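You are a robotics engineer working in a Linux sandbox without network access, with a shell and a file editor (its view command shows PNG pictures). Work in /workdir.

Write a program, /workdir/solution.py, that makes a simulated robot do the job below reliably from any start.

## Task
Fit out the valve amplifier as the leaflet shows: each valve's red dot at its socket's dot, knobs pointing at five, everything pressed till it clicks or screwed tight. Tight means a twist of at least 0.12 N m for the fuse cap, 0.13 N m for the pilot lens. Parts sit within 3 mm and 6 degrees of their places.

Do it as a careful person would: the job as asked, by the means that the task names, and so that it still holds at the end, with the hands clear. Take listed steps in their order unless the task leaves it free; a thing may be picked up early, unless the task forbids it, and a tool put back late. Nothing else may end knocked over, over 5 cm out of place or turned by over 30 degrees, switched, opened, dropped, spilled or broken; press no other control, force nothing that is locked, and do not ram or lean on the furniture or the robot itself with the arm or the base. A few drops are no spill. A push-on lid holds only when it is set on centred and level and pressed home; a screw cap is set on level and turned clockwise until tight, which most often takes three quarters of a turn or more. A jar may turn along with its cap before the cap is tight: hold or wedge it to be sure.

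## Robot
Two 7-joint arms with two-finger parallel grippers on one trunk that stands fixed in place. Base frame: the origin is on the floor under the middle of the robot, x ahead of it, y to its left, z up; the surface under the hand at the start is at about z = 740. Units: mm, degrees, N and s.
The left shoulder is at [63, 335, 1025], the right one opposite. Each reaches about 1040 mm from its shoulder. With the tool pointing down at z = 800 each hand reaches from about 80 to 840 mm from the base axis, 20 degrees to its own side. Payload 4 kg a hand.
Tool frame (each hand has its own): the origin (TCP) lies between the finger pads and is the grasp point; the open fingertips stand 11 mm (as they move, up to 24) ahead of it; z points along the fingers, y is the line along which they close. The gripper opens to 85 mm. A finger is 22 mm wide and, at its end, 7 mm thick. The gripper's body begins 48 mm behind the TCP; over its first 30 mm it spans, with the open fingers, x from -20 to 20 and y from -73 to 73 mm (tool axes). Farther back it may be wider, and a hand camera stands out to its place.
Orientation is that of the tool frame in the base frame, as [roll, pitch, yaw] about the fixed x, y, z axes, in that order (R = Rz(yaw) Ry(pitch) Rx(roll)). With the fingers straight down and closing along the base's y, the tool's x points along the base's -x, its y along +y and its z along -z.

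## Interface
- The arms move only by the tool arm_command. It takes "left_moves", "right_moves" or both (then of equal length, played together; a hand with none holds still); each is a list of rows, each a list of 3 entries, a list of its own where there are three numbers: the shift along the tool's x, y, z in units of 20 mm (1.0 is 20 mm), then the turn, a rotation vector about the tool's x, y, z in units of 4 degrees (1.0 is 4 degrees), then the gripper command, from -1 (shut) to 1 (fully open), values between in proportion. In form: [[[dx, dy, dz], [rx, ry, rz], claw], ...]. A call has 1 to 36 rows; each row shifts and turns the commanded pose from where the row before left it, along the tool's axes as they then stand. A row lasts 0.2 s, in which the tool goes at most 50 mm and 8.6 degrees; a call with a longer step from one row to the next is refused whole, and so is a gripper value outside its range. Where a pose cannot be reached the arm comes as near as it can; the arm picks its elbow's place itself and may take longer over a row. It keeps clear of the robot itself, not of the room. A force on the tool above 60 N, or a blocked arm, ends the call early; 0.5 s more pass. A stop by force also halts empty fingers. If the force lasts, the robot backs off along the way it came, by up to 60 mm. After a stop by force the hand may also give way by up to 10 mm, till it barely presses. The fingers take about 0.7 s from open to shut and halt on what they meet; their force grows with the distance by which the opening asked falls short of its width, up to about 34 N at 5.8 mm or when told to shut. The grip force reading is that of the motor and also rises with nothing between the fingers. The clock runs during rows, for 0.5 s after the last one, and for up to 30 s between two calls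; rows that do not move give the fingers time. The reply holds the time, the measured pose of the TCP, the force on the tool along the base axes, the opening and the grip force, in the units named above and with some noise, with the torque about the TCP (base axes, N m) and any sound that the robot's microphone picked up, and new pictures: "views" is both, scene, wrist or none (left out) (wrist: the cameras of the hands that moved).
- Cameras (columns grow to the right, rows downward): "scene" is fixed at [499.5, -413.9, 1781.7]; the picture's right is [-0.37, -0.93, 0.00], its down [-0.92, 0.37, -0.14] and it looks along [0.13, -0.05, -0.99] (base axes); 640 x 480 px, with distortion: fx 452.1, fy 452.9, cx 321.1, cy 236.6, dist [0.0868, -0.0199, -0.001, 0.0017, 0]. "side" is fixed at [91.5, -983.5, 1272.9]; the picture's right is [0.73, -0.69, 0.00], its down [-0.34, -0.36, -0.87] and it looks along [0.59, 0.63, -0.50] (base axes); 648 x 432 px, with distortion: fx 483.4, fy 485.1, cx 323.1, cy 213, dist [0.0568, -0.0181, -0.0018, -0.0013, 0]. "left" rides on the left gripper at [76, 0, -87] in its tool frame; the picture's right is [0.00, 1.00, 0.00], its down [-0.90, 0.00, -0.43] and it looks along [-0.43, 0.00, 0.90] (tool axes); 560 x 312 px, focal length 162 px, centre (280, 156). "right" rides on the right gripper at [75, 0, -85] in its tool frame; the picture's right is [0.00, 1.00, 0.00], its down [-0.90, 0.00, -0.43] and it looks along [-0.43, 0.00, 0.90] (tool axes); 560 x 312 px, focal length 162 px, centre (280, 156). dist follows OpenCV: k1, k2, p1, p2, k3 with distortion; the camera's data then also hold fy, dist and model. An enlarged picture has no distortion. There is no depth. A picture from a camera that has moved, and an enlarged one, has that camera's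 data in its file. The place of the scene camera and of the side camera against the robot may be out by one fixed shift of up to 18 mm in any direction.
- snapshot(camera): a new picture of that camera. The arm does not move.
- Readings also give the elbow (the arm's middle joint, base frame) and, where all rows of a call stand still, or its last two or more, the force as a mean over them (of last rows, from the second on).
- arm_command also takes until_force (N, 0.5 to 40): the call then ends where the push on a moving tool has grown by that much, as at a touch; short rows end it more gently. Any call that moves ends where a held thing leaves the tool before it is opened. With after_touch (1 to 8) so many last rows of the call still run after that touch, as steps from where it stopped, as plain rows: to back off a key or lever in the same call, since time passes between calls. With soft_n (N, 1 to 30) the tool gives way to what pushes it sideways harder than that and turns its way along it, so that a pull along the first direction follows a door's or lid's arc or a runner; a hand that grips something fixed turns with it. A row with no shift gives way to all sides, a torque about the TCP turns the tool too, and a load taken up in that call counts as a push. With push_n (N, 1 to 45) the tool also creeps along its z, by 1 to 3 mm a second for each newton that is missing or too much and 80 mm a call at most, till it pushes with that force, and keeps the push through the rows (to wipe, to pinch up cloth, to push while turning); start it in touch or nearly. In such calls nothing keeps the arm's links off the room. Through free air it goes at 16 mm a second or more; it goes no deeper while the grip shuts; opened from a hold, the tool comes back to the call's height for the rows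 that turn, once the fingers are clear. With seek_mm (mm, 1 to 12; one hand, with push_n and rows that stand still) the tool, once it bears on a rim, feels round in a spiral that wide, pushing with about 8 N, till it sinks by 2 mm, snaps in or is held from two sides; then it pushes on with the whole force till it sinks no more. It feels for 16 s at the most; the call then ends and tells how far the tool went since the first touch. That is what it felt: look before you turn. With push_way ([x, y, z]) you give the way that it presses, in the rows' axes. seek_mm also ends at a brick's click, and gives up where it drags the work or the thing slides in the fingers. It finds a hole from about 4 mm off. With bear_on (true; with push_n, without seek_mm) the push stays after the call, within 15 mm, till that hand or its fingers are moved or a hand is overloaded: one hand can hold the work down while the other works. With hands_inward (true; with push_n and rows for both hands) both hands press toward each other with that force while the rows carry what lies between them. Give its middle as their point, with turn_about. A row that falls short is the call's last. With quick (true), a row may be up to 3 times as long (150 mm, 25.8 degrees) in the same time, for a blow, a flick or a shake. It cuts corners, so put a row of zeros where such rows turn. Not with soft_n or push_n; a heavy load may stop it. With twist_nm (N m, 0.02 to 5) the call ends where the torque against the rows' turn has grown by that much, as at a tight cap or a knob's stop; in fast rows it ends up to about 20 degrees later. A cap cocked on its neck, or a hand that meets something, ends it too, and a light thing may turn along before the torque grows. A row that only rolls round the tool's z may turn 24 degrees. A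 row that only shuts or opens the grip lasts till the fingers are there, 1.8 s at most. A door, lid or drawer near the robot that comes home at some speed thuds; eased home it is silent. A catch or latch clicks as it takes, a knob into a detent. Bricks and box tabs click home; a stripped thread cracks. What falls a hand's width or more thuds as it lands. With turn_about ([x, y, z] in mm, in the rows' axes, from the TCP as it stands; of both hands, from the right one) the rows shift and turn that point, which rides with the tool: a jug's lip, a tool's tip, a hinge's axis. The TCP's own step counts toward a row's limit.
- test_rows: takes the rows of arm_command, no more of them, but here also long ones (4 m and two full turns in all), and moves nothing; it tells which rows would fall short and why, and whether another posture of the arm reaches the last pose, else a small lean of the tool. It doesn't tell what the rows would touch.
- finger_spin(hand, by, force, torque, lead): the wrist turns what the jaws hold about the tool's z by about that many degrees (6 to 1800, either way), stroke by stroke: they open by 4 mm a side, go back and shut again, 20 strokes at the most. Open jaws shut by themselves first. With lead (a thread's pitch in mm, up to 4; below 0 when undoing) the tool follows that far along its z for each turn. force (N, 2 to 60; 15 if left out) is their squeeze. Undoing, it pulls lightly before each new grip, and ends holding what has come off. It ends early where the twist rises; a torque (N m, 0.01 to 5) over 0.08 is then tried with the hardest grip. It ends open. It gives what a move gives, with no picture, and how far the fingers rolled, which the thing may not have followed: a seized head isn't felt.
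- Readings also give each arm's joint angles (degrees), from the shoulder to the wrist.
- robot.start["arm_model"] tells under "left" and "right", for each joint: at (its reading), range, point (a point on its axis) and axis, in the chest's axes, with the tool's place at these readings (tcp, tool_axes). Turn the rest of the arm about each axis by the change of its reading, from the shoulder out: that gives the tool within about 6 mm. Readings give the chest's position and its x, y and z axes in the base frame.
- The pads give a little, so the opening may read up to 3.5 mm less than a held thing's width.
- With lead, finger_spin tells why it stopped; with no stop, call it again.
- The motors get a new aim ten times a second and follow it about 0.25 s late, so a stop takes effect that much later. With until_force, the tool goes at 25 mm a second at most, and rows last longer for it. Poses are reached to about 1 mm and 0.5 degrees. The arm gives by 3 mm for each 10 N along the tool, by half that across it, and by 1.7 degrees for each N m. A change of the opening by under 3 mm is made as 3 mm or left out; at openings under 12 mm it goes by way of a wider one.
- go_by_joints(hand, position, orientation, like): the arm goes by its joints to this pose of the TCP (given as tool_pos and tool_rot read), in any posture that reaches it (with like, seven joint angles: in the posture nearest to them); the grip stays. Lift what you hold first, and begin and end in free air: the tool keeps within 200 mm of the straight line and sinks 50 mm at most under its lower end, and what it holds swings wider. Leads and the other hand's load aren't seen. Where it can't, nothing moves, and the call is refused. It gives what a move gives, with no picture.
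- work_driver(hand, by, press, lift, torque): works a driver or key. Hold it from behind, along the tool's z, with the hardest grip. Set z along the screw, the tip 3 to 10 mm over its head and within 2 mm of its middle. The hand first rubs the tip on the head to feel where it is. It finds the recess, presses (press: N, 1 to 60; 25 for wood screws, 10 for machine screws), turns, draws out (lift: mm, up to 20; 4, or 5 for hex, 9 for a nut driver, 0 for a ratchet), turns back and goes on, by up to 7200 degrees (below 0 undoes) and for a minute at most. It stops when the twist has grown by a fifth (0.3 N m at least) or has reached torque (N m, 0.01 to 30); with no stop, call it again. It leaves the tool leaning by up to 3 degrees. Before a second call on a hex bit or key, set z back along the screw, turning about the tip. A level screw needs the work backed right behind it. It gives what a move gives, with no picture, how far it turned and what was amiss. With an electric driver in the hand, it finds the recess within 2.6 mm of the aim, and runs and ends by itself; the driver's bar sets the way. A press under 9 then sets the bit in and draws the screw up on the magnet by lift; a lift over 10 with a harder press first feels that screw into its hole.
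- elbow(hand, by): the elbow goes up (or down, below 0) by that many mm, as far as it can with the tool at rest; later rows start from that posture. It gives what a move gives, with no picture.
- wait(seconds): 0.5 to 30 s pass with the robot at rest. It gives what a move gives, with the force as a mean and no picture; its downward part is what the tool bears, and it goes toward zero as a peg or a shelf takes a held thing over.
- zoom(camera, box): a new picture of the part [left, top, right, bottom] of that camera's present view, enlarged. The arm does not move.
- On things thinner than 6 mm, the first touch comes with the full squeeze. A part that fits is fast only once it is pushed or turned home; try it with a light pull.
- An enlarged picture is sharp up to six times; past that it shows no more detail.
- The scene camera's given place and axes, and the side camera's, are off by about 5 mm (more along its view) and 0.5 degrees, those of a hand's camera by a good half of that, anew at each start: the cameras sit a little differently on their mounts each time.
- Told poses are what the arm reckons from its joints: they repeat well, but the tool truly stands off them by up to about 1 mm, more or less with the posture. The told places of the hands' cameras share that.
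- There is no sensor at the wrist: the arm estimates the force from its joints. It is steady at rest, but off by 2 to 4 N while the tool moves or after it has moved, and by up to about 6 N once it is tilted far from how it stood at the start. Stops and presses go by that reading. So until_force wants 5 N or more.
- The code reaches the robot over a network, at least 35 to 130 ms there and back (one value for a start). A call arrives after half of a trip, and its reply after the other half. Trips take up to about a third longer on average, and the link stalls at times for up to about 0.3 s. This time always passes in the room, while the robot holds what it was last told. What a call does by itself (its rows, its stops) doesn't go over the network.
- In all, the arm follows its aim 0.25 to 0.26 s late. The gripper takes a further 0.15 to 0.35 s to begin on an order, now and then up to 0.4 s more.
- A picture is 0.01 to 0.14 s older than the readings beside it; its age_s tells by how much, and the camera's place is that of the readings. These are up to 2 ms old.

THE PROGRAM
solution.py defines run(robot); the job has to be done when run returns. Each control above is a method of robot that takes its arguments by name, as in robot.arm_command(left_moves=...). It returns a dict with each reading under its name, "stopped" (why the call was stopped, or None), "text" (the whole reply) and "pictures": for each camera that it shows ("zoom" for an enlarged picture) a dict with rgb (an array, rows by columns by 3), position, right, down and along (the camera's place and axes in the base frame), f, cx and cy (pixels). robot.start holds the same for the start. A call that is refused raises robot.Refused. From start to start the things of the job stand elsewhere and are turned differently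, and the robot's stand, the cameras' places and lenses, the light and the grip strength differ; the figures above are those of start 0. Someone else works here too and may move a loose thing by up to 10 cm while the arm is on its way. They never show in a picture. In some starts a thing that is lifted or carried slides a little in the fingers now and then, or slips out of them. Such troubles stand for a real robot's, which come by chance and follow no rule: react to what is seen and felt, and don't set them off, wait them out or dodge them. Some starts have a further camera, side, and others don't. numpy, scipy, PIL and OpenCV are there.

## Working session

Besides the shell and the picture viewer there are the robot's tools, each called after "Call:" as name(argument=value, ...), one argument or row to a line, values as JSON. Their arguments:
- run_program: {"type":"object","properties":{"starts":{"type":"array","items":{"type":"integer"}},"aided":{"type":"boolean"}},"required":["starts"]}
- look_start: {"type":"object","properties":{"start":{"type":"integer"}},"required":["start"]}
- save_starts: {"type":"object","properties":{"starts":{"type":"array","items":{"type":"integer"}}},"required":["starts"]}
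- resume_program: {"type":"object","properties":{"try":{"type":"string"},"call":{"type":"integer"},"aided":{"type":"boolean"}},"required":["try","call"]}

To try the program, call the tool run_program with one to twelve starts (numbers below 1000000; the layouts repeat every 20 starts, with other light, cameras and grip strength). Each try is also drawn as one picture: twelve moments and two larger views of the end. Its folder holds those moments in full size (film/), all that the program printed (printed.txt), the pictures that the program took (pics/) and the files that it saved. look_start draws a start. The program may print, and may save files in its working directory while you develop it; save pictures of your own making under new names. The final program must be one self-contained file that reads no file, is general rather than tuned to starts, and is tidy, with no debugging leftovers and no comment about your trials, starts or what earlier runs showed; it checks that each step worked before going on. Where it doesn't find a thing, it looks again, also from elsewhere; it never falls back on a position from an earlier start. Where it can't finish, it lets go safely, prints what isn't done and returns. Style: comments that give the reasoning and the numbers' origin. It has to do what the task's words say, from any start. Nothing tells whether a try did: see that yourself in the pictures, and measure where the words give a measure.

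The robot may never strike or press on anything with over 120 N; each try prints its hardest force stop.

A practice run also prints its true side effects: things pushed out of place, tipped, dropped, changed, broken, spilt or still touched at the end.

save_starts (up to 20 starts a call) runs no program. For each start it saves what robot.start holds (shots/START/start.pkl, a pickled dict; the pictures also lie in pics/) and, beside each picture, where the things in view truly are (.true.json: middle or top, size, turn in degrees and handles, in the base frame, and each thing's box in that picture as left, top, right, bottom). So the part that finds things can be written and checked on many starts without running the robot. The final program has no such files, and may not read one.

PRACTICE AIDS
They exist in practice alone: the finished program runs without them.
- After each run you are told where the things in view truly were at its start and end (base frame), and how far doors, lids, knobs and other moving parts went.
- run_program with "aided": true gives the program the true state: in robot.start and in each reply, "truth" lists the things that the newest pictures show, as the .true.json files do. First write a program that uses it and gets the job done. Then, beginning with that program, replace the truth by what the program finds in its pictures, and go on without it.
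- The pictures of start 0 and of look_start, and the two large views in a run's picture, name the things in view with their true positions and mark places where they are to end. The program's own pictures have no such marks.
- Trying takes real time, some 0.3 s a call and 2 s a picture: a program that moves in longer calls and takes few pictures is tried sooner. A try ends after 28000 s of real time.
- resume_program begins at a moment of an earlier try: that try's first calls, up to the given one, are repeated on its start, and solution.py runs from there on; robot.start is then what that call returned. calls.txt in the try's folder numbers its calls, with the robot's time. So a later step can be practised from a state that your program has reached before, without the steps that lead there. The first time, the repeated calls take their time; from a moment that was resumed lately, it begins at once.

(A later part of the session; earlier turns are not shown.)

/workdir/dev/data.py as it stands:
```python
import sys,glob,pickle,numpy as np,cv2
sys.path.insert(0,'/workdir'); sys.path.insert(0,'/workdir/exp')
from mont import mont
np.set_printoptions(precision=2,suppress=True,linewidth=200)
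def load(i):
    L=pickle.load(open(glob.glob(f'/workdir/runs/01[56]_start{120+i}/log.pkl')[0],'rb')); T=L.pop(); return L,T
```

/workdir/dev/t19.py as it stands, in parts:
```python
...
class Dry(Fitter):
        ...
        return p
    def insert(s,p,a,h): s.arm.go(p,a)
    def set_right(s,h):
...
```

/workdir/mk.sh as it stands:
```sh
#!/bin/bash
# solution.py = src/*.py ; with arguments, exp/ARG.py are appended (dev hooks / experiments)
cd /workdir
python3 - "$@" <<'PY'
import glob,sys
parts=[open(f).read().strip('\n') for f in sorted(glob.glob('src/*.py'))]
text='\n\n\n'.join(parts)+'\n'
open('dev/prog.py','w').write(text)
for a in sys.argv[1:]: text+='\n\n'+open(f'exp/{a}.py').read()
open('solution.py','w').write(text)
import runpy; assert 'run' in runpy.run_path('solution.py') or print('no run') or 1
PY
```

```bash
cd /workdir; sed -n 1790,2200p solution.py
```

```text
        firm = self.relief(*load, *[t for t in bench.parts(*KIT) if not t.standing])
        for way, length, rolled in moves:
            skew = 0 if rolled or part.standing else wrap(2 * (way - along)) / 2
            lined_up = part.moved(0, turn(UP, skew))
            slim = 1 if part.shape in HOLDERS else 0.5
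            core = lined_up.at(part.shape.hull[::5] * [slim, slim, 0.9] + [0, 0, 0.05 * part.shape.length])
            path = core + level(way) * np.arange(10, length + 5, 5)[:, None, None]
            if not (firm.under(path, 1) > path[..., 2] + 1).any():
                crowded = (without.under(path, 1) > path[..., 2] + 1).any()
                if crowded and level(way) @ bench.chassis.axes[:, 0] > -0.5:
                    continue  # other parts may only be pushed along toward the open front of the bench
                first = without if rolled else whole
                cost, start, axes, travel = self.best_stroke(part, way, length, rolled, first, firm)
                if np.isfinite(cost):
                    after = lined_up.moved(travel / 2 if rolled else level(way) * length)
                    yield Stroke(cost + length / 60 + 4 * crowded, after, start, axes, travel, rolled)

    def best_stroke(self, part, way, length, rolled, first, later):
        """The cost, start, axes and travel of the hand, between the reliefs at the start and later on."""
        skews = [0] if rolled or part.standing else (0, 25, -25)
        asides = [0] if rolled else (0, 10, -10, 20, -20, 30, -30) if part.shape in HOLDERS else (0, 4, -4, 8, -8)
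        leans = 0, 12, -12, 24, -24
        heading, skew, pitch, roll, aside = grid(range(0, 360, 90), skews, leans, leans, asides).T
        axes, hull, forward = attitude(way + heading + skew, pitch, roll), part.at(part.shape.hull), level(way)
        corners = np.concatenate([finger.corners for finger in fingers(0).solids[::6]]) @ axes.transpose(0, 2, 1)
        costs = (np.abs(pitch) + np.abs(roll) + np.abs(skew)) / 15 + np.abs(aside) / 4
        if rolled:
            costs[np.abs(axes[:, :, 2] @ forward) > 0.05] = np.inf  # their underside, or an edge, has to run level
            travel = 1.4 * np.abs(axes[:, :, :2].transpose(0, 2, 1) @ forward) @ [22, 15]
            starts = part.middle - axes[:, :, 2] * fingertip(0) - forward * travel[:, None] / 4
            starts[:, 2] = part.middle[2] + HANDLING[part.shape].width / 2 - corners[..., 2].min(1)
        else:
            travel = np.full(len(axes), length + 4.0)
            rear_end = min(part.foot, part.top, key=lambda end: end @ forward)
            starts = rear_end - axes[:, :, 2] * fingertip(0) + np.outer(aside, level(way + 90))
            starts -= forward * (((corners + starts[:, None]) @ forward).max(1) - (hull @ forward).min() + 4)[:, None]
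            starts[:, 2] = hull[:, 2].min() + 4 - corners[..., 2].min(1)
        shares = np.linspace(0, 1, length // 15 + 3)
        for share in shares:
            left = np.flatnonzero(np.isfinite(costs))
            positions = starts[left] + forward * share * travel[left, None]
            room = (later if share else first).room(hand_points(0), positions, axes[left])
            room *= self.arm.reaches(positions, axes[left]) & self.arm.reaches(positions + 50 * UP, axes[left], 0.5)
            costs[left] += np.where(room > 0, 4 / np.maximum(room, 1) / len(shares), np.inf)
        i = costs.argmin()
        return costs[i], starts[i], axes[i], forward * travel[i]

    def nudge(self, part, stroke):
        arm, (_, after, start, axes, travel, rolled) = self.arm, stroke
        self.approach(part, start + UP * (10 if rolled else 45), axes, 0)
        touched = arm.feel(start - 9 * UP * rolled)
        if touched and rolled:
            arm.follow([(arm.position + travel, axes)], 4, push_n=5, push_way=(axes.T @ -UP).tolist())
        elif not touched and not rolled:
            arm.follow([(start + travel, axes)], 5, until_force=12)
            self.shifted.add(part.shape)
            arm.go(arm.position - 3 * unit(travel))
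        arm.go(arm.position + 30 * UP)
        self.bench.replace(part, after)
        self.rise()
        after.upset = part.upset
        self.look_again([after])


# ---------------------------------------------------------------- the job

# The leaflet's steps 2 to 8. The middle valves come last: the fingers need least room there.
STEPS = [(RECTIFIER, OCTAL_SOCKETS[0]), (POWER, OCTAL_SOCKETS[2]), (POWER, OCTAL_SOCKETS[1]),
         *[(PREAMP, p) for p in NOVAL_SOCKETS], *[(CAN, p) for p in NOVAL_SOCKETS],
         (BULB, PILOT_HOLDER), (FUSE, FUSE_HOLDER), (LENS, PILOT_HOLDER), (CAP, FUSE_HOLDER),
         *[(KNOB, p) for p in SHAFTS], *[(RAIL, p) for p in RAIL_PLACES]]
PATIENCE = 6000  # s; the job takes about a third of that


class Fitter(Mover):
    def home_of(self, shape, place):
        """The sockets' dots are toward the front; a knob's five is toward the rear."""
        chassis = self.bench.chassis
        return upright(shape, chassis.at(vec(*place, HANDLING[shape].home)), chassis.yaw + 180 * bool(shape.dot))

    def plan(self, home):
        """The next move toward fitting a part: a function and its arguments."""
        strays = [part for part in self.bench.parts(*KIT) if covers(self.bench.chassis, part.middle[None])[0]]
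        if strays:
            cost, hold = self.easiest_hold(strays[0], self.relief(strays[0]))
            return self.make_room(strays[:1], (cost, self.restage, strays[0], hold))
        if home.shape is RAIL:
            return self.plan_rail(home)
        shape, holds, moves = home.shape, top_holds(home.shape), []
        seat_costs = holds.rate(home, self.arm, self.relief())[0]
        if HANDLING[shape].ending == "tight":
            seat_costs[holds.axes[..., 2, 2] > -0.999] = np.inf
        if shape.turned and not shape.dot:
            seat_costs = seat_costs.min(0)
        for part in self.bench.parts(shape):
            if part.standing:
                costs, openings = holds.rate(part, self.arm, self.relief(part))
                cost, hold = holds.best(costs + seat_costs, openings)
                moves.append((cost, self.install, part, hold, home))
            cost, hold = self.easiest_hold(part, self.relief(part))
            moves.append((cost + 12, self.restage, part, hold))
        cost, *move = min(moves, key=lambda m: m[0])
        return move if cost < 30 else self.make_room(self.bench.parts(shape), (cost - 12, *move))

    def plan_rail(self, home):
        """The stand slides a little when a rail is drawn, so the rails are looked at afresh."""
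        holds, moves = rail_holds(), []
        either_way = [home.moved(0, turn(UP, a)) for a in (0, 180)]
        seat_costs = np.minimum(*[holds.rate(rail, self.arm, self.relief())[0][:, :1] for rail in either_way])
        for old in self.bench.parts(RAIL):
            rail = self.verify(old)
            if not rail:
                raise Trouble("a guard rail is no longer where it was", old)
            costs, openings = holds.rate(rail, self.arm, self.relief(rail))
            moves.append((*holds.best(costs + seat_costs, openings), rail))
        cost, hold, rail = min(moves, key=lambda m: m[0], default=(np.inf, None, None))
        if not np.isfinite(cost):
            raise Trouble("the fingers can't get at a guard rail")
        return self.install, rail, hold, home

    def draw_rail(self, rail):
        """Out of the stand's 16 mm holes, the bar settles between the pads: the legs swing in line
        with the fingers, but for the last 0.8 degrees."""
        arm = self.arm
        arm.go(arm.aim[0] + 30 * UP, step=5)
        foot = self.carried().foot
        roll = angles_of(self.hold.axes)[2]
        swing = turn(self.hold.axes.T @ level(angles_of(self.hold.axes)[0]), roll - np.clip(roll, -0.8, 0.8))
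        bar = self.held.at(UP * 136)
        self.held = Thing(RAIL, bar + swing @ (self.held.foot - bar), swing @ self.held.axes)
        # The swing has taken the legs toward the ledge behind.
        swung = (self.carried().foot - foot) * [1, 1, 0]
        arm.go(arm.aim[0] - 1.3 * swung, step=10)
        for stand in self.bench.parts(STAND):
            # Legs that lean toward the stand's middle can jam in their holes under its weight.
            if swung @ (stand.foot - rail.foot) > 0 and self.lifts(stand, rail):
                self.shed(stand, rail, min(5 * abs(roll), 32) * level(azimuth_of(arm.shoulder - rail.foot)))

    def lifts(self, stand, rail):
        """Whether the stand matches a picture best where it would hang on the held rail. Left on the
        bench, it may have slid along with the legs' swing."""
        now, swing = self.carried(), unit((stand.foot - rail.foot) * [1, 1, 0])
        hanging = Thing(STAND, now.at(rail.local(stand.foot)), now.axes @ rail.axes.T @ stand.axes)
        views = [self.arm.picture(hanging.middle, 220)]
        found, *left = (fit(t, views, step=4) for t in (hanging, *[stand.moved(swing * d) for d in (0, 12, 24)]))
        # The true reading leads by 0.2 or more; a needless setting down does less harm than a missed one.
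        return distance(found, hanging) < 15 and found.score > max(LEAST_SCORE, *[t.score - 0.1 for t in left])

    def shed(self, stand, rail, shift):
        """Sets the stand down with the legs upright, and draws the rail again. For that the hand has
        to come nearer: the shift is 5 mm for each degree that it leant."""
        arm, moved = self.arm, stand.moved(shift)
        position, axes = tool_for(self.held, rail.foot + shift, rail.axes)
        arm.follow([(position + 30 * UP, axes)], 5)
        arm.feel(position - 5 * UP)
        arm.go(position + 30 * UP, axes, 5)
        if self.lifts(moved, rail.moved(shift)):
            arm.feel(position - 5 * UP)
            self.let_go(self.hold.opening)
            raise Trouble("the guard rail sticks in its stand", stand, *self.bench.parts(RAIL))
        for thing in self.bench.parts(STAND, RAIL):
            self.bench.replace(thing, thing.moved(shift))

    def prospect(self, part, before, after):
        """What it would cost to take the part, once a thing has been shifted. If there is no hold yet, the
        less of the bench round it is taken up by holders and chassis, or by the rails' side, the better."""
        bench = self.bench
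        if before is part:
            # It may not line up as planned, and may get back to a place that has proved bad.
            unturned = Thing(part.shape, part.foot + after.middle - part.middle, part.axes)
            poses, things = [after, unturned], bench.things(part)
            if any(distance(after, dead_end) < 12 for dead_end in self.dead_ends):
                return 70
        else:
            poses, things = [part], [after, *bench.things(part, before)]
        relief = Relief(bench.level, things, bench.clutter)
        around = poses[0].middle + np.insert(grid(*[np.arange(-60, 61, 10)] * 2), 2, 0, 1)
        taken = np.any([covers(t, around) for t in things if t.shape not in KIT], 0)
        taken |= bench.chassis.local(around)[:, 0] > 0
        return min(max(self.easiest_hold(pose, relief)[0] for pose in poses), 40 + 30 * taken.mean())

    def make_room(self, parts, fallback):
        """Shifts one of the parts, if none has a good hold; or else a holder beside it, or takes a
        neighbour out of its way."""
        moves = [fallback]
        for part in parts if fallback[0] > 18 else []:
            for stroke in sorted(self.strokes(part), key=lambda s: s.cost):
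                moves.append((stroke.cost + self.prospect(part, part, stroke.after), self.nudge, part, stroke))
                if moves[-1][0] < 16:
                    break
            self.dead_ends.append(part)
        if min(m[0] for m in moves) > 25:
            for part, holder in itertools.product(parts, self.bench.parts(*HOLDERS)):
                for stroke in self.strokes(holder) if covers(holder, part.middle[None], 45)[0] else []:
                    if not covers(stroke.after, part.middle[None], 30)[0]:
                        cost = stroke.cost + self.prospect(part, holder, stroke.after)
                        moves.append((cost, self.nudge, holder, stroke))
            for part, other in itertools.product(parts, self.bench.parts(*KIT)):
                near = np.linalg.norm((other.middle - part.middle)[:2]) < 110
                if near and other is not part and other.shape not in (RAIL, FUSE):
                    cost, hold = self.easiest_hold(other, self.relief(other))
                    cost += min(self.easiest_hold(part, self.relief(part, other))[0], 60)
                    moves.append((cost, self.restage, other, hold))
        cost, *move = min(moves, key=lambda m: m[0])
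        if not np.isfinite(cost):
            raise Trouble(f"the fingers can't get at the {parts[0].shape.name}", *map(knocked, parts))
        return move

    def install(self, part, hold, home):
        arm, how = self.arm, HANDLING[part.shape]
        self.grasp(part, hold)
        if part.shape is RAIL:
            self.draw_rail(part)
        same_every = 180 if part.shape is RAIL else 15 if part.shape.turned and not part.shape.dot else 360
        attitudes = np.array([turn(UP, a) @ home.axes for a in range(0, 360, same_every)])
        positions, axes = tool_for(self.held, home.foot, attitudes)
        costs, openings = rate_poses(positions, axes, hold.width, arm, self.relief())
        i = costs.argmin()
        self.travel(positions[i] + UP * (how.entry + SLIDE), axes[i])
        self.insert(positions[i], axes[i], how)
        self.bench.fitted.append(home)
        opening = openings[i] or hold.opening
        self.let_go(opening)
        self.set_right(home)
        if how.ending == "tight":
            self.screw(home, axes[i], opening)
        return True

    def insert(self, position, axes, how):
        """Takes the held part from above its place to its home. The holes leave about 0.6 mm of play,
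        so a part often lands on the rim. It feels for its hole lightly: a firm push there would tilt it."""
        arm, name = self.arm, self.held.shape.name
        arm.clicked = False
        if arm.follow([(position + UP * (how.entry + 4), axes)], 5, until_force=8):
            arm.feel(position - 3 * UP)
        elif self.held.shape not in (RAIL, FUSE):  # those two would not stand on the bench to be taken afresh
            raise Trouble(f"the {name} touches too early, so it has slid in the fingers")
        if self.held.shape is RAIL:
            self.probe(position, axes)
        for reach in (2, 4):
            if arm.position[2] > position[2] + how.loose + 2 and not arm.clicked:
                arm.press(8, seek_mm=reach)
                self.ease_off(position, axes)
        if how.ending == "tight":
            return  # it rests on its thread
        if arm.position[2] > position[2] + how.loose + 5.5:
            raise Trouble(f"the {name} does not find its hole")
        for options in ({"soft_n": 2}, {"seek_mm": 2}, {}):
            if not arm.clicked:
                arm.press(how.push, **options)
                self.ease_off(position, axes)
            if arm.clicked or how.ending == "depth":
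                return
        raise Trouble(f"the {name} does not click home")

    def probe(self, position, axes):
        """Finds a rail's holes. Dragged, its long legs would stick and swing, so it is lifted and set
        down again and again, each time at the likeliest spot not yet tried. One degree of swing
        about the bar is 2.4 mm at the tips, so the doubt is mostly across the rail."""
        arm, rim = self.arm, self.arm.position[2]
        spots = np.insert(grid(np.arange(-5, 5.1, 0.4), np.arange(-10, 10.1, 0.4)), 2, 0, 1)
        chance = (1 + np.sum((spots / [1, 2, 1]) ** 2, 1)) ** -1.5
        spots = position + spots @ self.bench.chassis.axes.T
        for _ in range(90):
            if arm.position[2] < max(rim - 5, position[2] + 15):  # on the plate it is 19.5 mm short of home
                return arm.feel(position - 3 * UP)
            chance *= 1 - 0.9 * np.exp(-np.sum((spots - arm.position)[:, :2] ** 2, 1) ** 2)
            spot = vec(*spots[chance.argmax(), :2], rim)
            arm.follow([(vec(*arm.position[:2], rim + 4), axes), (spot + 4 * UP, axes)], 5)
            arm.feel(spot - 8 * UP)
        raise Trouble("the guard rail does not find its holes")

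    def ease_off(self, position, axes):
        """Takes the push off (the arm gives 3 mm for 10 N), and the sideways drift that came with it."""
        arm = self.arm
        arm.go(vec(*position[:2], arm.position[2] + 0.3 * max(arm.force[2] - 4, 0)), axes, 3)

    def screw(self, home, axes, opening):
        """Turns the part that rests on its thread to 0.2 N m, half as much again as the task asks. The
        fingertips stay 6 mm higher than they set it down: the knuckles have to pass over the transformer."""
        arm, how = self.arm, HANDLING[home.shape]
        position = home.top + UP * (fingertip(how.width) - how.depths[0] + 6)
        for _ in range(3):
            arm.grip(opening)
            self.travel(position + 20 * UP, axes)
            if arm.follow([(position, axes)], 5, until_force=8):
                arm.read(self.robot.finger_spin(hand="right", by=1260, force=15, torque=0.2, lead=1))
                arm.aim = arm.position, arm.axes
            tight = "rose to the torque" in arm.stopped and np.linalg.norm((arm.position - position)[:2]) < 3
            self.rise()
            if np.linalg.norm(self.set_right(home).top - home.top) < 3 and tight:  # a cocked one feels tight too
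                return
        self.bench.fitted.remove(home)
        raise Trouble(f"the {home.shape.name} did not come tight", knocked(home.moved(0)))

    def inspect(self, home):
        """The fitted part as a close picture shows it, or None. Its foot can only be in its place, so a
        shift of its top is a lean."""
        self.arm.opening = 85
        shape, chassis = home.shape, self.bench.chassis
        if shape.dot:
            socket_dot = min(chassis.at(SOCKET_DOTS), key=lambda dot: np.linalg.norm(dot - home.at(vec(25, 0, 0))))
            found = seated(home, socket_dot, self.close_look(home, home.yaw + vec(0, 15, -15)))
            if found:
                return found
        views = [self.close_look(home)]
        others = [chassis] + [t for t in self.bench.fitted if not covers(home, t.foot[None])[0]]
        sways = vec(0, 8, -8) if shape is RAIL else vec(0)  # loose in its holes, a rail's bar can lean so far
        found = max((fit(home.moved(sway * home.axes[:, 1]), views, others) for sway in sways), key=lambda t: t.score)
        limit = 12 if shape in (LENS, CAP) else 8 + sways.max()  # not yet screwed, those two can lean by 25 degrees
        if found.score < LEAST_SCORE - 0.15 or np.linalg.norm(found.foot - home.foot) > limit:
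            return None
        if shape.dot:
            return with_dot(found, views, others)
        lean = (found.foot - home.foot) / shape.length * (shape.length > 50)
        leaning = Rotation.from_rotvec(np.cross(UP, lean)).as_matrix()
        return Thing(shape, found.foot - lean * shape.length, leaning @ found.axes)

    def set_right(self, home):
        """Turns and straightens a fitted part till it is within half of what the task allows: 3 degrees,
        and 1.5 mm at its middle. Returns it as last seen."""
        for _ in range(6):
            found = self.inspect(home)
            if not found:
                self.bench.fitted.remove(home)
                raise Trouble(f"the {home.shape.name} is not in its place", knocked(home.moved(0)))
            turned = np.degrees(Rotation.from_matrix(found.axes @ home.axes.T).magnitude())
            if home.shape in (BULB, FUSE, LENS, CAP) or turned < 3 and np.linalg.norm(found.top - home.top) < 3:
                break
            holds = top_holds(home.shape)
            costs, openings = holds.rate(found, self.arm, self.relief(home))
            cost, hold = holds.best(costs + holds.rate(home, self.arm, self.relief(home))[0], openings)
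            if not np.isfinite(cost):
                break
            self.grasp(found, hold)
            self.arm.go(*tool_for(self.held, home.foot, home.axes), 1)
            self.let_go(hold.opening)
        return found

    def fit_part(self, home):
        """Makes move after move till the part is home. A hitch is put right before the next move; two
        whole searches that find no such part end the attempt."""
        trouble, searches = None, 0
        for _ in range(16):
            if self.arm.clock > PATIENCE:
                break
            try:
                if trouble:
                    self.recover(trouble)
                trouble = None
                while not self.bench.parts(home.shape) and searches < 2:
                    if searches:  # a wrong find may have claimed its place, so the stock is taken anew
                        self.bench.loose = [t for t in self.bench.loose if t.upset or t.shape in HOLDERS]
                    searches += 1
                    self.look_again([], [home.shape])
                if not self.bench.parts(home.shape):
                    break
                move, *arguments = self.plan(home)
                if move(*arguments):
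                    return
            except Trouble as new_trouble:
                trouble = new_trouble
        undone = "fitted" if self.bench.parts(home.shape) else "found"
        raise trouble or Trouble(f"no {home.shape.name} could be {undone}")

    def recover(self, trouble):
        """Puts down what is still held; if that doesn't settle where everything is, looks again."""
        arm, lost = self.arm, list(trouble.lost)
        try:
            if self.held and grips(arm.width, self.hold):
                return self.put_down()
        except Trouble as next_trouble:
            lost += next_trouble.lost
        if self.held:
            lost.append(knocked(self.carried()))
            self.let_go(arm.width + 7)
        self.rise()
        # With nothing lost, the plan has failed for what is known of the parts in the way: it is measured anew.
        self.look_again(lost or [t for t in self.bench.parts(*KIT) if t.upset])

    def retire(self):
        """Puts down what is still held and lifts the hand clear."""
        try:
            if self.held:
                self.recover(Trouble("a part is still in the hand"))
            self.travel(self.arm.nimble + 50 * UP, attitude(-20, 10))
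        except Trouble as trouble:
            print(f"The hand stays where it is: {trouble}.")


def park_left_arm(robot):
    """The left hand starts over the bench; it goes up and out to its own side."""
    start = robot.start
    axes = Rotation.from_euler("xyz", start["left_tool_rot"], degrees=True).as_matrix()
    step = axes.T @ (vec(380, 480, 1080) - start["left_tool_pos"]) / 16
    robot.arm_command(left_moves=[[(step / 20).tolist(), [0, 0, 0], 1]] * 16, views="none")


def run(robot):
    fitter, left = Fitter(robot), list(STEPS)
    try:
        park_left_arm(robot)
        fitter.survey()
        while left:
            fitter.fit_part(fitter.home_of(*left[0]))
            left.pop(0)
    except (Trouble, robot.Refused) as trouble:
        print(f"Stopped: {trouble}. Not fitted: {', '.join(shape.name for shape, _ in left)}.")
    fitter.retire()
```

```bash
cd /workdir/dev; (timeout 250 python t19.py -q -v 2 3 4 5 > /tmp/d1.txt 2>&1 &) ; timeout 250 python t19.py -q -v 7 8 9 10 > /tmp/d2.txt 2>&1; sleep 5; cat /tmp/d1.txt /tmp/d2.txt | cut -c1-170 | grep -v install
```

```text
== layout 2 {}
   restage rectifier valve [ 624. -153.] L  A[-135.   -3.   -0.] o53 at[ 446. -794.]
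   restage rectifier valve [ 446. -794.] L  A[-150.   62.   -0.] o53 at[ 446. -794.]
   restage power valve [ 563. -121.] L  A[-150.   70.   -0.] o53 at[ 421. -794.]
   restage power valve [ 452. -189.] L  A[-150.   62.   -0.] o53 at[ 421. -794.]
   restage preamp valve [ 485. -283.] L  A[60. 70. -0.] o41 at[ 446. -644.]
   restage preamp valve [ 593. -294.] L  A[-15.  -0.  -1.] o76 at[ 346. -644.]
   restage preamp valve [ 346. -644.] L  A[90. 62. -0.] o41 at[ 446. -519.]
   moves 15 90s
== layout 3 {}
   restage rectifier valve [ 659. -128.] L  A[-135.   -3.   -0.] o53 at[ 395. -569.]
== layout 7 {}
   restage power valve [ 529. -121.] L  A[-135.   54.   -0.] o53 at[ 420. -570.]
   restage power valve [ 659. -127.] L  A[60. 80. -0.] o53 at[ 470. -595.]
   restage preamp valve [ 592. -322.] L  A[75. 70. -0.] o41 at[ 445. -570.]
   nudge valve rack [ 644. -215.] S  c1.4 [ 0. 36.  0.] [90.  0.  0.] rolled=False
  FAIL preamp valve the fingers can't get at the preamp valve [array([ 719., -300.,  752.])]
Traceback (most recent call last):
  File "/workdir/dev/t19.py", line 62, in <module>
    try: move,*args=J.plan(home); J.was_lying=not args[0].standing; r=move(*args); n+=1
                                                                      ~~~~^^^^^^^
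  File "/workdir/dev/prog.py", line 1925, in draw_rail
    if swung @ (stand.foot - rail.foot) > 0 and self.lifts(stand, rail):
                                                ~~~~~~~~~~^^^^^^^^^^^^^
  File "/workdir/dev/prog.py", line 1934, in lifts
    found, *left = (fit(t, views, step=4) for t in (hanging, *[stand.moved(swing * d) for d in (0, 12, 24)]))
    ^^^^^^^^^^^^
  File "/workdir/dev/prog.py", line 1934, in <genexpr>
    found, *left = (fit(t, views, step=4) for t in (hanging, *[stand.moved(swing * d) for d in (0, 12, 24)]))
                    ~~~^^^^^^^^^^^^^^^^^^
  File "/workdir/dev/prog.py", line 438, in fit
    sights = [s for s in (Sight(thing, p, others) for p in pictures) if s.share > 0.15]
                         ^^^^^^^^^^^^^^^^^^^^^^^^^^^^^^^^^^^^^^^^^^^
  File "/workdir/dev/prog.py", line 438, in <genexpr>
    sights = [s for s in (Sight(thing, p, others) for p in pictures) if s.share > 0.15]
                          ~~~~~^^^^^^^^^^^^^^^^^^
  File "/workdir/dev/prog.py", line 401, in __init__
    skin, edges = thing.shape.seen_from(thing.local(picture.eye))
                                                    ^^^^^^^^^^^
AttributeError: 'NoneType' object has no attribute 'eye'
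```

```bash
cd /workdir/dev; sed -i 's/    def insert(s,p,a,h): s.arm.go(p,a)/    def insert(s,p,a,h): s.arm.go(p,a)\n    def lifts(s,*a): return False/' t19.py; cat kit.py | head -60; ls ../runs | tail -30
```

```text
from data import load,mont
import pickle,time,sys
from prog import *
np.set_printoptions(precision=2,suppress=True,linewidth=200)
cal=pickle.load(open('/workdir/dev/cal.pkl','rb'))
BYNAME={'rectifier valve':RECTIFIER,'power valve':POWER,'preamp valve':PREAMP,'shield can':CAN,'pilot bulb':BULB,'fuse':FUSE,'pilot lens':LENS,'fuse cap':CAP,'pointer knob':KNOB}
def setup(i):
    L,T=load(i); cam=Camera(); cam.error=cal[i][:6]; ch=Thing(CHASSIS,cal[i][6:9],turn(UP,cal[i][9]))
    P=[Picture(p,cam) for p in L]
    for p,d in zip(P,L): p.tag=d['tag']; p.thing=d.get('thing')
    pts=ch.at(np.c_[grid(np.arange(-90,20,6),np.arange(-170,170,6)),np.zeros(19*57)]); c=[]
    for p in P[:12]:
        uv=p.pixels(pts[p.holds(pts)]).round().astype(int); c.append(p.rgb[uv[:,1],uv[:,0]])
    cam.neutral=(np.median(np.concatenate(c),0)+3)*np.exp([-.05,0,.145])
    return P,T,ch
def overlay(p,things,k=2,others=()):
    im=cv2.resize(p.rgb[:,:,::-1],None,fx=k,fy=k,interpolation=cv2.INTER_CUBIC)
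    for t in things:
        s=Sight(t,p,[o for o in others if o is not t])
        for u in (p.pixels(t.at(s.edges[:,:3]))+.5)*k-.5: cv2.circle(im,tuple((u*16).astype(int)),12,(0,255,0),-1,cv2.LINE_AA,4)
    return im
def cropped(p,t,n=220,others=(),marg=1.25):
    c=p.pixels(t.middle); k=p.f/((t.middle-p.eye)@p.axes[:,2])*max(t.shape.size,14)*marg*2/n
    M=np.array([[k,0,c[0]-k*n/2],[0,k,c[1]-k*n/2]])
    im=cv2.warpAffine(p.rgb,M,(n,n),flags=cv2.WARP_INVERSE_MAP|cv2.INTER_CUBIC)[:,:,::-1].copy()
    s=Sight(t,p,others)
    for u in (p.pixels(t.at(s.edges[:,:3]))-M[:,2])/k: cv2.circle(im,tuple(map(int,u*16)),8,(0,255,0),-1,cv2.LINE_AA,4)
    cv2.putText(im,'%s %.2f'%(t.shape.name[:8],t.score),(2,12),0,.45,(0,255,255),1)
    return im
def wire(im,p,t,k=1,col=(0,255,0),solids=None):
    for s in (solids or t.shape.solids):
        c=t.at(s.corners); n=len(c)//2
        for i in range(n):
            for a,b in ((i,(i+1)%n),(n+i,n+(i+1)%n))+(((i,n+i),) if n<9 else ()):
                if min((c[a]-p.eye)@p.axes[:,2],(c[b]-p.eye)@p.axes[:,2])<5: continue
                u=((p.pixels(c[[a,b]])+.5)*k-.5)*16
                if np.abs(u).max()<1e6: cv2.line(im,tuple(map(int,u[0])),tuple(map(int,u[1])),col,1,cv2.LINE_AA,4)
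    return im
def big(p,k): return cv2.resize(p.rgb[:,:,::-1],None,fx=k,fy=k,interpolation=cv2.INTER_CUBIC)
DROOP={RECTIFIER:3.5,POWER:2,PREAMP:1}
def lying0(sh,xy,az,z=740):
    R=turn(UP,az)@turn([0,1,0],90+DROOP.get(sh,0)); return Thing(sh,vec(*xy,z+sh.radius-(0.5 if sh in(POWER,RECTIFIER) else 0))-R[:,2]*sh.length/2,R)
def from_truth(t,p,bench):
    sh=BYNAME[t['name']]; c=vec(*t['centre'])+[-.5,-.7,0]
    if t['tilt']>45: H=[lying0(sh,c[:2],a,bench) for a in ((t['yaw']+90,t['yaw']-90) if 'valve' in sh.name else range(0,360,15))]
    else: H=[Thing(sh,vec(*c[:2],t['foot_top_z'][0]-740+bench+(1 if 'valve' in sh.name else 0)),turn(UP,t['yaw']+(90 if sh is KNOB else -90)))]
    H=sorted(H,key=lambda h:-Sight(h,p,()).scores(h.foot[None],h.axes[None],1.5)[0])[:2]
    return max([fit(h,[p],step=1) for h in H],key=lambda f:f.score)
def sweep_of(run):
    L=pickle.load(open(f'/workdir/runs/{run}/log.pkl','rb')); err,neu,foot,yaw=L.pop(); cam=Camera(); cam.error=err; cam.neutral=neu
    return [Picture(d,cam,Thing(fingers(round(d['w'])),d['tp'],d['tR'])) for d in L], upright(CHASSIS,foot,yaw)
def compare(B,T):
    out=[]; used=set()
    for t in T:
        n=t['name'].replace('glass fuse','fuse')
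        if n not in BYNAME: continue
        c=vec(*t['centre']); m=[x for x in B.parts(BYNAME[n]) if np.linalg.norm(x.middle-c)<(10 if 'lens' in n else 5)]
        if not m: out.append('MISS %s %s t%d'%(n,t['centre'],t['tilt']))
        else:
            used.add(id(m[0]))
065_start283
065_start284
066_start280
067_start285
067_start286
067_start287
067_start288
067_start289
067_start290
067_start291
067_start292
067_start293
067_start294
067_start295
067_start296
068_start296
069_start279
070_start279
071_start297
071_start298
071_start299
071_start300
071_start301
071_start302
071_start303
071_start304
071_start305
071_start306
071_start307
071_start316
```

```bash
cd /workdir; cat hs.sh; cat sl.sh; cat exp/job.py; for d in runs/*_*; do echo $d; done | grep -E "(7|47|67|87|27|07)$" | tail -20
```

```text
#!/bin/bash
# hitch summary
for r in runs/$1*; do echo "== $r $(tail -1 $r/log.txt | awk '{print $1}')s $(grep -m1 STOCK $r/log.txt | sed 's/.*missing//') $(grep -h finger $r/log.txt | grep -o 'rolled: [0-9]*' | awk '{printf $2" "}')"; grep ' ! \|> nudge\|CRASH\|left the tool' $r/log.txt | grep -v '! \(restage\|install\|fit_part\) .*\(no longer\|met some\|did not shut\)' | sed "s/ valve//g; s/'//g; s/  */ /g; s/\[ /[/g; s/^ *[0-9]* //; s/ s[0-9].*//" | cut -c1-${W:-90} | head -${N:-14}; done
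sl () 
{ 
    awk -v a=$2 -v b=$3 '$2>=a && $2<=b' runs/$1/log.txt | grep -v '> exam\|> grasp\|> inspect\|> put_down' | sed "s/stopped in row [0-9]* (right hand): the force on the tool changed by as much as was asked[^']*/TOUCH/; s/stopped in row 10 (right hand): it sank[^']*/SANK/; s/the right tool went since the first touch:/went/; s/ valve//g; s/ s0.00//g; s/arm_co //; s/array//g; s/'//g; s/  */ /g; s/\[ /[/g; s/ \]/]/g; s/^ *[0-9]* //" | cut -c1-${W:-190}
}
sl "$@"
trace(Arm,"untwist"); trace(Scout,"examine","look_again"); trace(Mover,'grasp','put_down','nudge','restage'); trace(Fitter,'install','inspect','recover','make_room','fit_part')
_fp=Fitter.fit_part
def fit_part(s,h): _fp(s,h); save(s,'ck_%d.pkl'%DEV.calls)
Fitter.fit_part=fit_part
_ts=Scout.take_stock
def take_stock(s,*a):
    _ts(s,*a); say('STOCK missing',{k.name:s.bench.missing(k) for k in {**HOLDERS,**KIT} if s.bench.missing(k)}); save(s,'ck_%d.pkl'%DEV.calls)
Scout.take_stock=take_stock
def spy(s):
    if not DEV.truth or not s.held: return
    DEV.snapshot(camera='right'); c=s.carried(); T=[x for x in DEV.truth if x['name'][-4:]==c.shape.name[-4:] and np.linalg.norm(vec(*x['centre'])-c.middle)<40]
    say('INHAND',c.shape.name,'A',angles_of(s.arm.axes),'w',s.arm.width,[(vec(*x['centre'])-c.middle,x['yaw'],x['tilt']) for x in T],'yaw %.0f'%c.yaw)
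    DEV.known[:]=[o for o in DEV.known if np.linalg.norm(vec(*o['centre'])-c.middle)>40 or o['name'][-4:]!=c.shape.name[-4:]]
_tv=Scout.travel
def travel(s,*a): _tv(s,*a); spy(s)
Scout.travel=travel
_run=run
def run(robot):
    DEV.__init__(robot); r=open('/workdir/dev/resume.txt').read().split(); DEV.verbose='v' in r
    try:
        if robot.start['clock']>0:
            J=restore('/workdir/runs/%s/ck_%s.pkl'%tuple(r[:2])); J=J[0] if isinstance(J,tuple) else J; DEV.calls=int(r[1]); J.__class__=Fitter; J.arm.clicked=False; J.arm.joints=robot.start['right_joint angles']
            for s in STEPS[len(J.bench.fitted):]: J.fit_part(J.home_of(*s))
        else: _run(DEV)
    except Exception: say('CRASH',traceback.format_exc()[-900:]); print('CRASH')
runs/015_start127
runs/016_start137
runs/021_start147
runs/022_start157
runs/039_start167
runs/041_start197
runs/047_start217
runs/052_start227
runs/054_start227
runs/057_start237
runs/058_start247
runs/060_start257
runs/062_start267
runs/065_start277
runs/067_start287
runs/071_start297
runs/071_start307
```

```bash
cd /workdir; for r in 052_start227 058_start247 062_start267 067_start287 071_start307; do ./hs.sh $r; grep -h "examine.*preamp" runs/$r/log.txt | head -8 | cut -c1-200; done; sed -n 60,100p dev/kit.py
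```

```text
== runs/052_start227 1960s  {} 683 682 
350 ! grasp the shield can is no longer where it was
464 ! grasp the shield can is no longer where it was
692 ! grasp the fingers did not shut to the width of the guard rail
715 ! grasp the fingers did not shut to the width of the guard rail
739 ! grasp the fingers did not shut to the width of the guard rail
763 ! grasp the fingers did not shut to the width of the guard rail
786 ! grasp the fingers did not shut to the width of the guard rail
810 ! grasp the fingers did not shut to the width of the guard rail
833 ! grasp the fingers did not shut to the width of the guard rail
857 ! grasp the fingers did not shut to the width of the guard rail
882 ! grasp the fingers did not shut to the width of the guard rail
908 ! grasp the fingers did not shut to the width of the guard rail
932 ! grasp the fingers did not shut to the width of the guard rail
955 ! grasp the fingers did not shut to the width of the guard rail
 109  95 > examine preamp valve [ 645.4 -245.   782.4] yaw0.0 s0.95 [T  [-0.4  0.  -0.4] y-45.0 t0]
 114 100 < examine preamp valve [ 644.5 -244.4  782.4] yaw-134.6 s0.85 [T  [ 0.5 -0.6 -0.4] y-45.0 t0]
 114 100 > examine preamp valve [ 591.5 -324.8  751.4] L-22 s0.72 [T  [ 1.5  3.8 -1.4] y-110.0 t91]
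 120 105 < examine preamp valve [ 592.9 -319.7  751.4] L-22 s1.05 [T  [ 0.1 -1.3 -1.4] y-110.0 t91]
 120 105 > examine preamp valve [ 723.3 -294.7  751.4] L157 s0.66 [T  [-9.3 -2.3 -1.4] y-85.0 t91]
 126 111 < examine preamp valve [ 713.1 -294.3  751.4] L1 s0.86 [T  [ 0.9 -2.7 -1.4] y-85.0 t91]
 266 253 > examine preamp valve [ 444.8 -569.5  768.4] yaw75.0 s0.00 [T  [ 1.2  0.5 -0.4] y-30.0 t0]
 271 260 < examine preamp valve [ 445.8 -568.1  768.4] yaw-121.1 s0.88 [T  [ 0.2 -0.9 -0.4] y-30.0 t0]
== runs/058_start247 1122s  {} 720 152 720 144 
 303 108 > examine preamp valve [ 591.9 -323.9  750.5] L-21 s0.95
 318 112 < examine preamp valve [ 592.7 -320.4  750.5] L-21 s1.06
 318 112 > examine preamp valve [ 645.1 -244.4  781.6] yaw0.0 s0.91
 325 118 < examine preamp valve [ 645.  -244.7  781.6] yaw-134.7 s0.79
 325 118 > examine preamp valve [ 714.1 -296.4  750.5] L13 s0.65
 344 123 < examine preamp valve [ 713.1 -295.4  750.5] L4 s1.00
 580 265 > examine preamp valve [ 445.2 -569.7  767.6] yaw75.0 s0.00
 586 272 < examine preamp valve [ 444.9 -567.6  767.6] yaw-120.9 s0.75
== runs/062_start267 s  {} 689 682 
516 ! install the held thing left the tool
516 > recover the held thing left the tool
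597 ! put_down the held thing left the tool
597 ! restage the held thing left the tool
597 > recover the held thing left the tool
745 ! install the held thing left the tool
745 > recover the held thing left the tool
766 arm_co {} [621.6 -706.9 767.5] F [-1.6 -1.8 0.4] w 0.0 [stopped in row 1 (right hand):
767 ! grasp the fingers did not shut to the width of the knob
867 ! install the held thing left the tool
867 > recover the held thing left the tool
1371 CRASH vel(s,position,axes)
 142 109 > examine preamp valve [ 593.  -320.6  750.7] L-23 s0.94
 147 113 < examine preamp valve [ 592.4 -321.4  750.7] L-21 s1.11
 147 113 > examine preamp valve [ 646.  -244.6  781.8] yaw0.0 s0.87
 151 119 < examine preamp valve [ 644.6 -245.3  781.8] yaw-134.8 s0.81
 151 119 > examine preamp valve [ 720.3 -297.9  750.7] L27 s0.82
 156 126 < examine preamp valve [ 718.  -295.8  750.7] L-174 s0.81
 309 274 > examine preamp valve [ 444.7 -570.3  767.8] yaw75.0 s0.00
 314 281 < examine preamp valve [ 444.1 -569.1  767.8] yaw-124.1 s0.74
== runs/067_start287 1515s  {} 682 682 
 431 105 > examine preamp valve [ 643.9 -244.3  781.7] yaw0.0 s0.97
 440 111 < examine preamp valve [ 643.2 -244.3  781.7] yaw-134.7 s0.84
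 440 111 > examine preamp valve [ 592.4 -318.2  750.6] L-27 s0.82
 472 116 < examine preamp valve [ 591.5 -320.4  750.6] L-23 s1.01
 472 116 > examine preamp valve [ 720.1 -295.2  750.6] L21 s0.79
 491 122 < examine preamp valve [ 711.9 -295.1  750.6] L5 s1.01
 769 265 > examine preamp valve [ 444.5 -569.1  767.7] yaw75.0 s0.00
 775 272 < examine preamp valve [ 444.3 -567.3  767.7] yaw-128.6 s0.76
== runs/071_start307 865s  {'preamp valve': 1} 
330 > nudge rack [644.8 -214.3 751.3] yaw0.0
339 ! make_room the fingers cant get at the preamp
365 ! make_room the fingers cant get at the preamp
391 ! make_room the fingers cant get at the preamp
417 ! make_room the fingers cant get at the preamp
443 ! make_room the fingers cant get at the preamp
469 ! make_room the fingers cant get at the preamp
498 ! make_room the fingers cant get at the preamp
525 ! make_room the fingers cant get at the preamp
552 ! make_room the fingers cant get at the preamp
578 ! make_room the fingers cant get at the preamp
604 ! make_room the fingers cant get at the preamp
630 ! make_room the fingers cant get at the preamp
657 ! make_room the fingers cant get at the preamp
 203 110 > examine preamp valve [ 645.1 -245.1  782.2] yaw0.0 s0.94
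 209 116 < examine preamp valve [ 644.9 -245.2  782.2] yaw-134.6 s0.83
 209 116 > examine preamp valve [ 693.9 -295.5  751.2] L15 s0.85
 231 124 > examine preamp valve [ 597.4 -326.3  751.2] L165 s0.71
 240 129 < examine preamp valve [ 592.7 -321.4  751.2] L-19 s1.12
 295 166 > examine preamp valve [ 724.8 -292.5  751.2] L146 s0.66
 302 171 < examine preamp valve [ 725.  -296.2  751.2] L-176 s0.55
 447 307 > examine preamp valve [ 445.  -570.1  768.2] yaw75.0 s0.00
            used.add(id(m[0]))
            if m[0].score<0.75: out.append('low %s %.2f'%(n,m[0].score))
    for x in B.parts(*KIT):
        if id(x) not in used and any(BYNAME.get(t['name'].replace('glass fuse','fuse')) is x.shape for t in T): out.append('EXTRA %s %s %s %.2f'%(x.shape.name,x.middle.round(),x.standing,x.score))
    out+=['none:'+s.name for s in {**HOLDERS,**KIT} if B.missing(s)]
    return out
import glob,json,os
def raw_pics(run):
    out=[]
    for f in sorted(glob.glob(f'/workdir/runs/{run}/pics/*_zoom.json')):
        d=json.load(open(f)); d['rgb']=cv2.imread(f[:-4]+'png')[:,:,::-1].copy(); out.append(d)
    return out
SWEEPS={int(r.split('start')[-1])%20:os.path.basename(r) for r in glob.glob('/workdir/runs/02[012]_start*')}
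def sweep_of(run,n=17):
    run=SWEEPS.get(run,run); cam=Camera(); P=[Picture(d,cam) for d in raw_pics(run)[:n]]
    for p in P:
        R=p.told_axes@np.array([[0,-.902,-.431],[1,0,0],[0,-.431,.902]]).T; p.hand=Thing(fingers(85),p.told_eye-R@vec(75,0,-85),R)
    return P,calibrate(chassis_in(P[:12],740),P,cam)
ALL={s.name:s for s in [*HOLDERS,*KIT,RAIL]}
def bench(i):
    L,cl,foot,yaw=pickle.load(open(f'/workdir/dev/bench{i}.pkl','rb')); B=Bench(upright(CHASSIS,foot,yaw)); B.clutter=cl
    B.loose=[Thing(ALL[n],f,a) for n,f,a,s in L]; return B
class FakeRobot:
    def __init__(s,i=0): s.start=pickle.load(open(f'/workdir/shots/{i}/start.pkl','rb'))
import prog as _p
def ck(path):
    g=vars(_p); src=open('/workdir/exp/dev.py').read()
    if 'restore' not in g: exec(src,g)
    return g['restore'](glob.glob('/workdir/runs/'+path)[0])
```

```bash
cd /workdir; ./mk.sh; cp solution.py fallback2.py; ./mk.sh dev job
```

```text
(no output)
```

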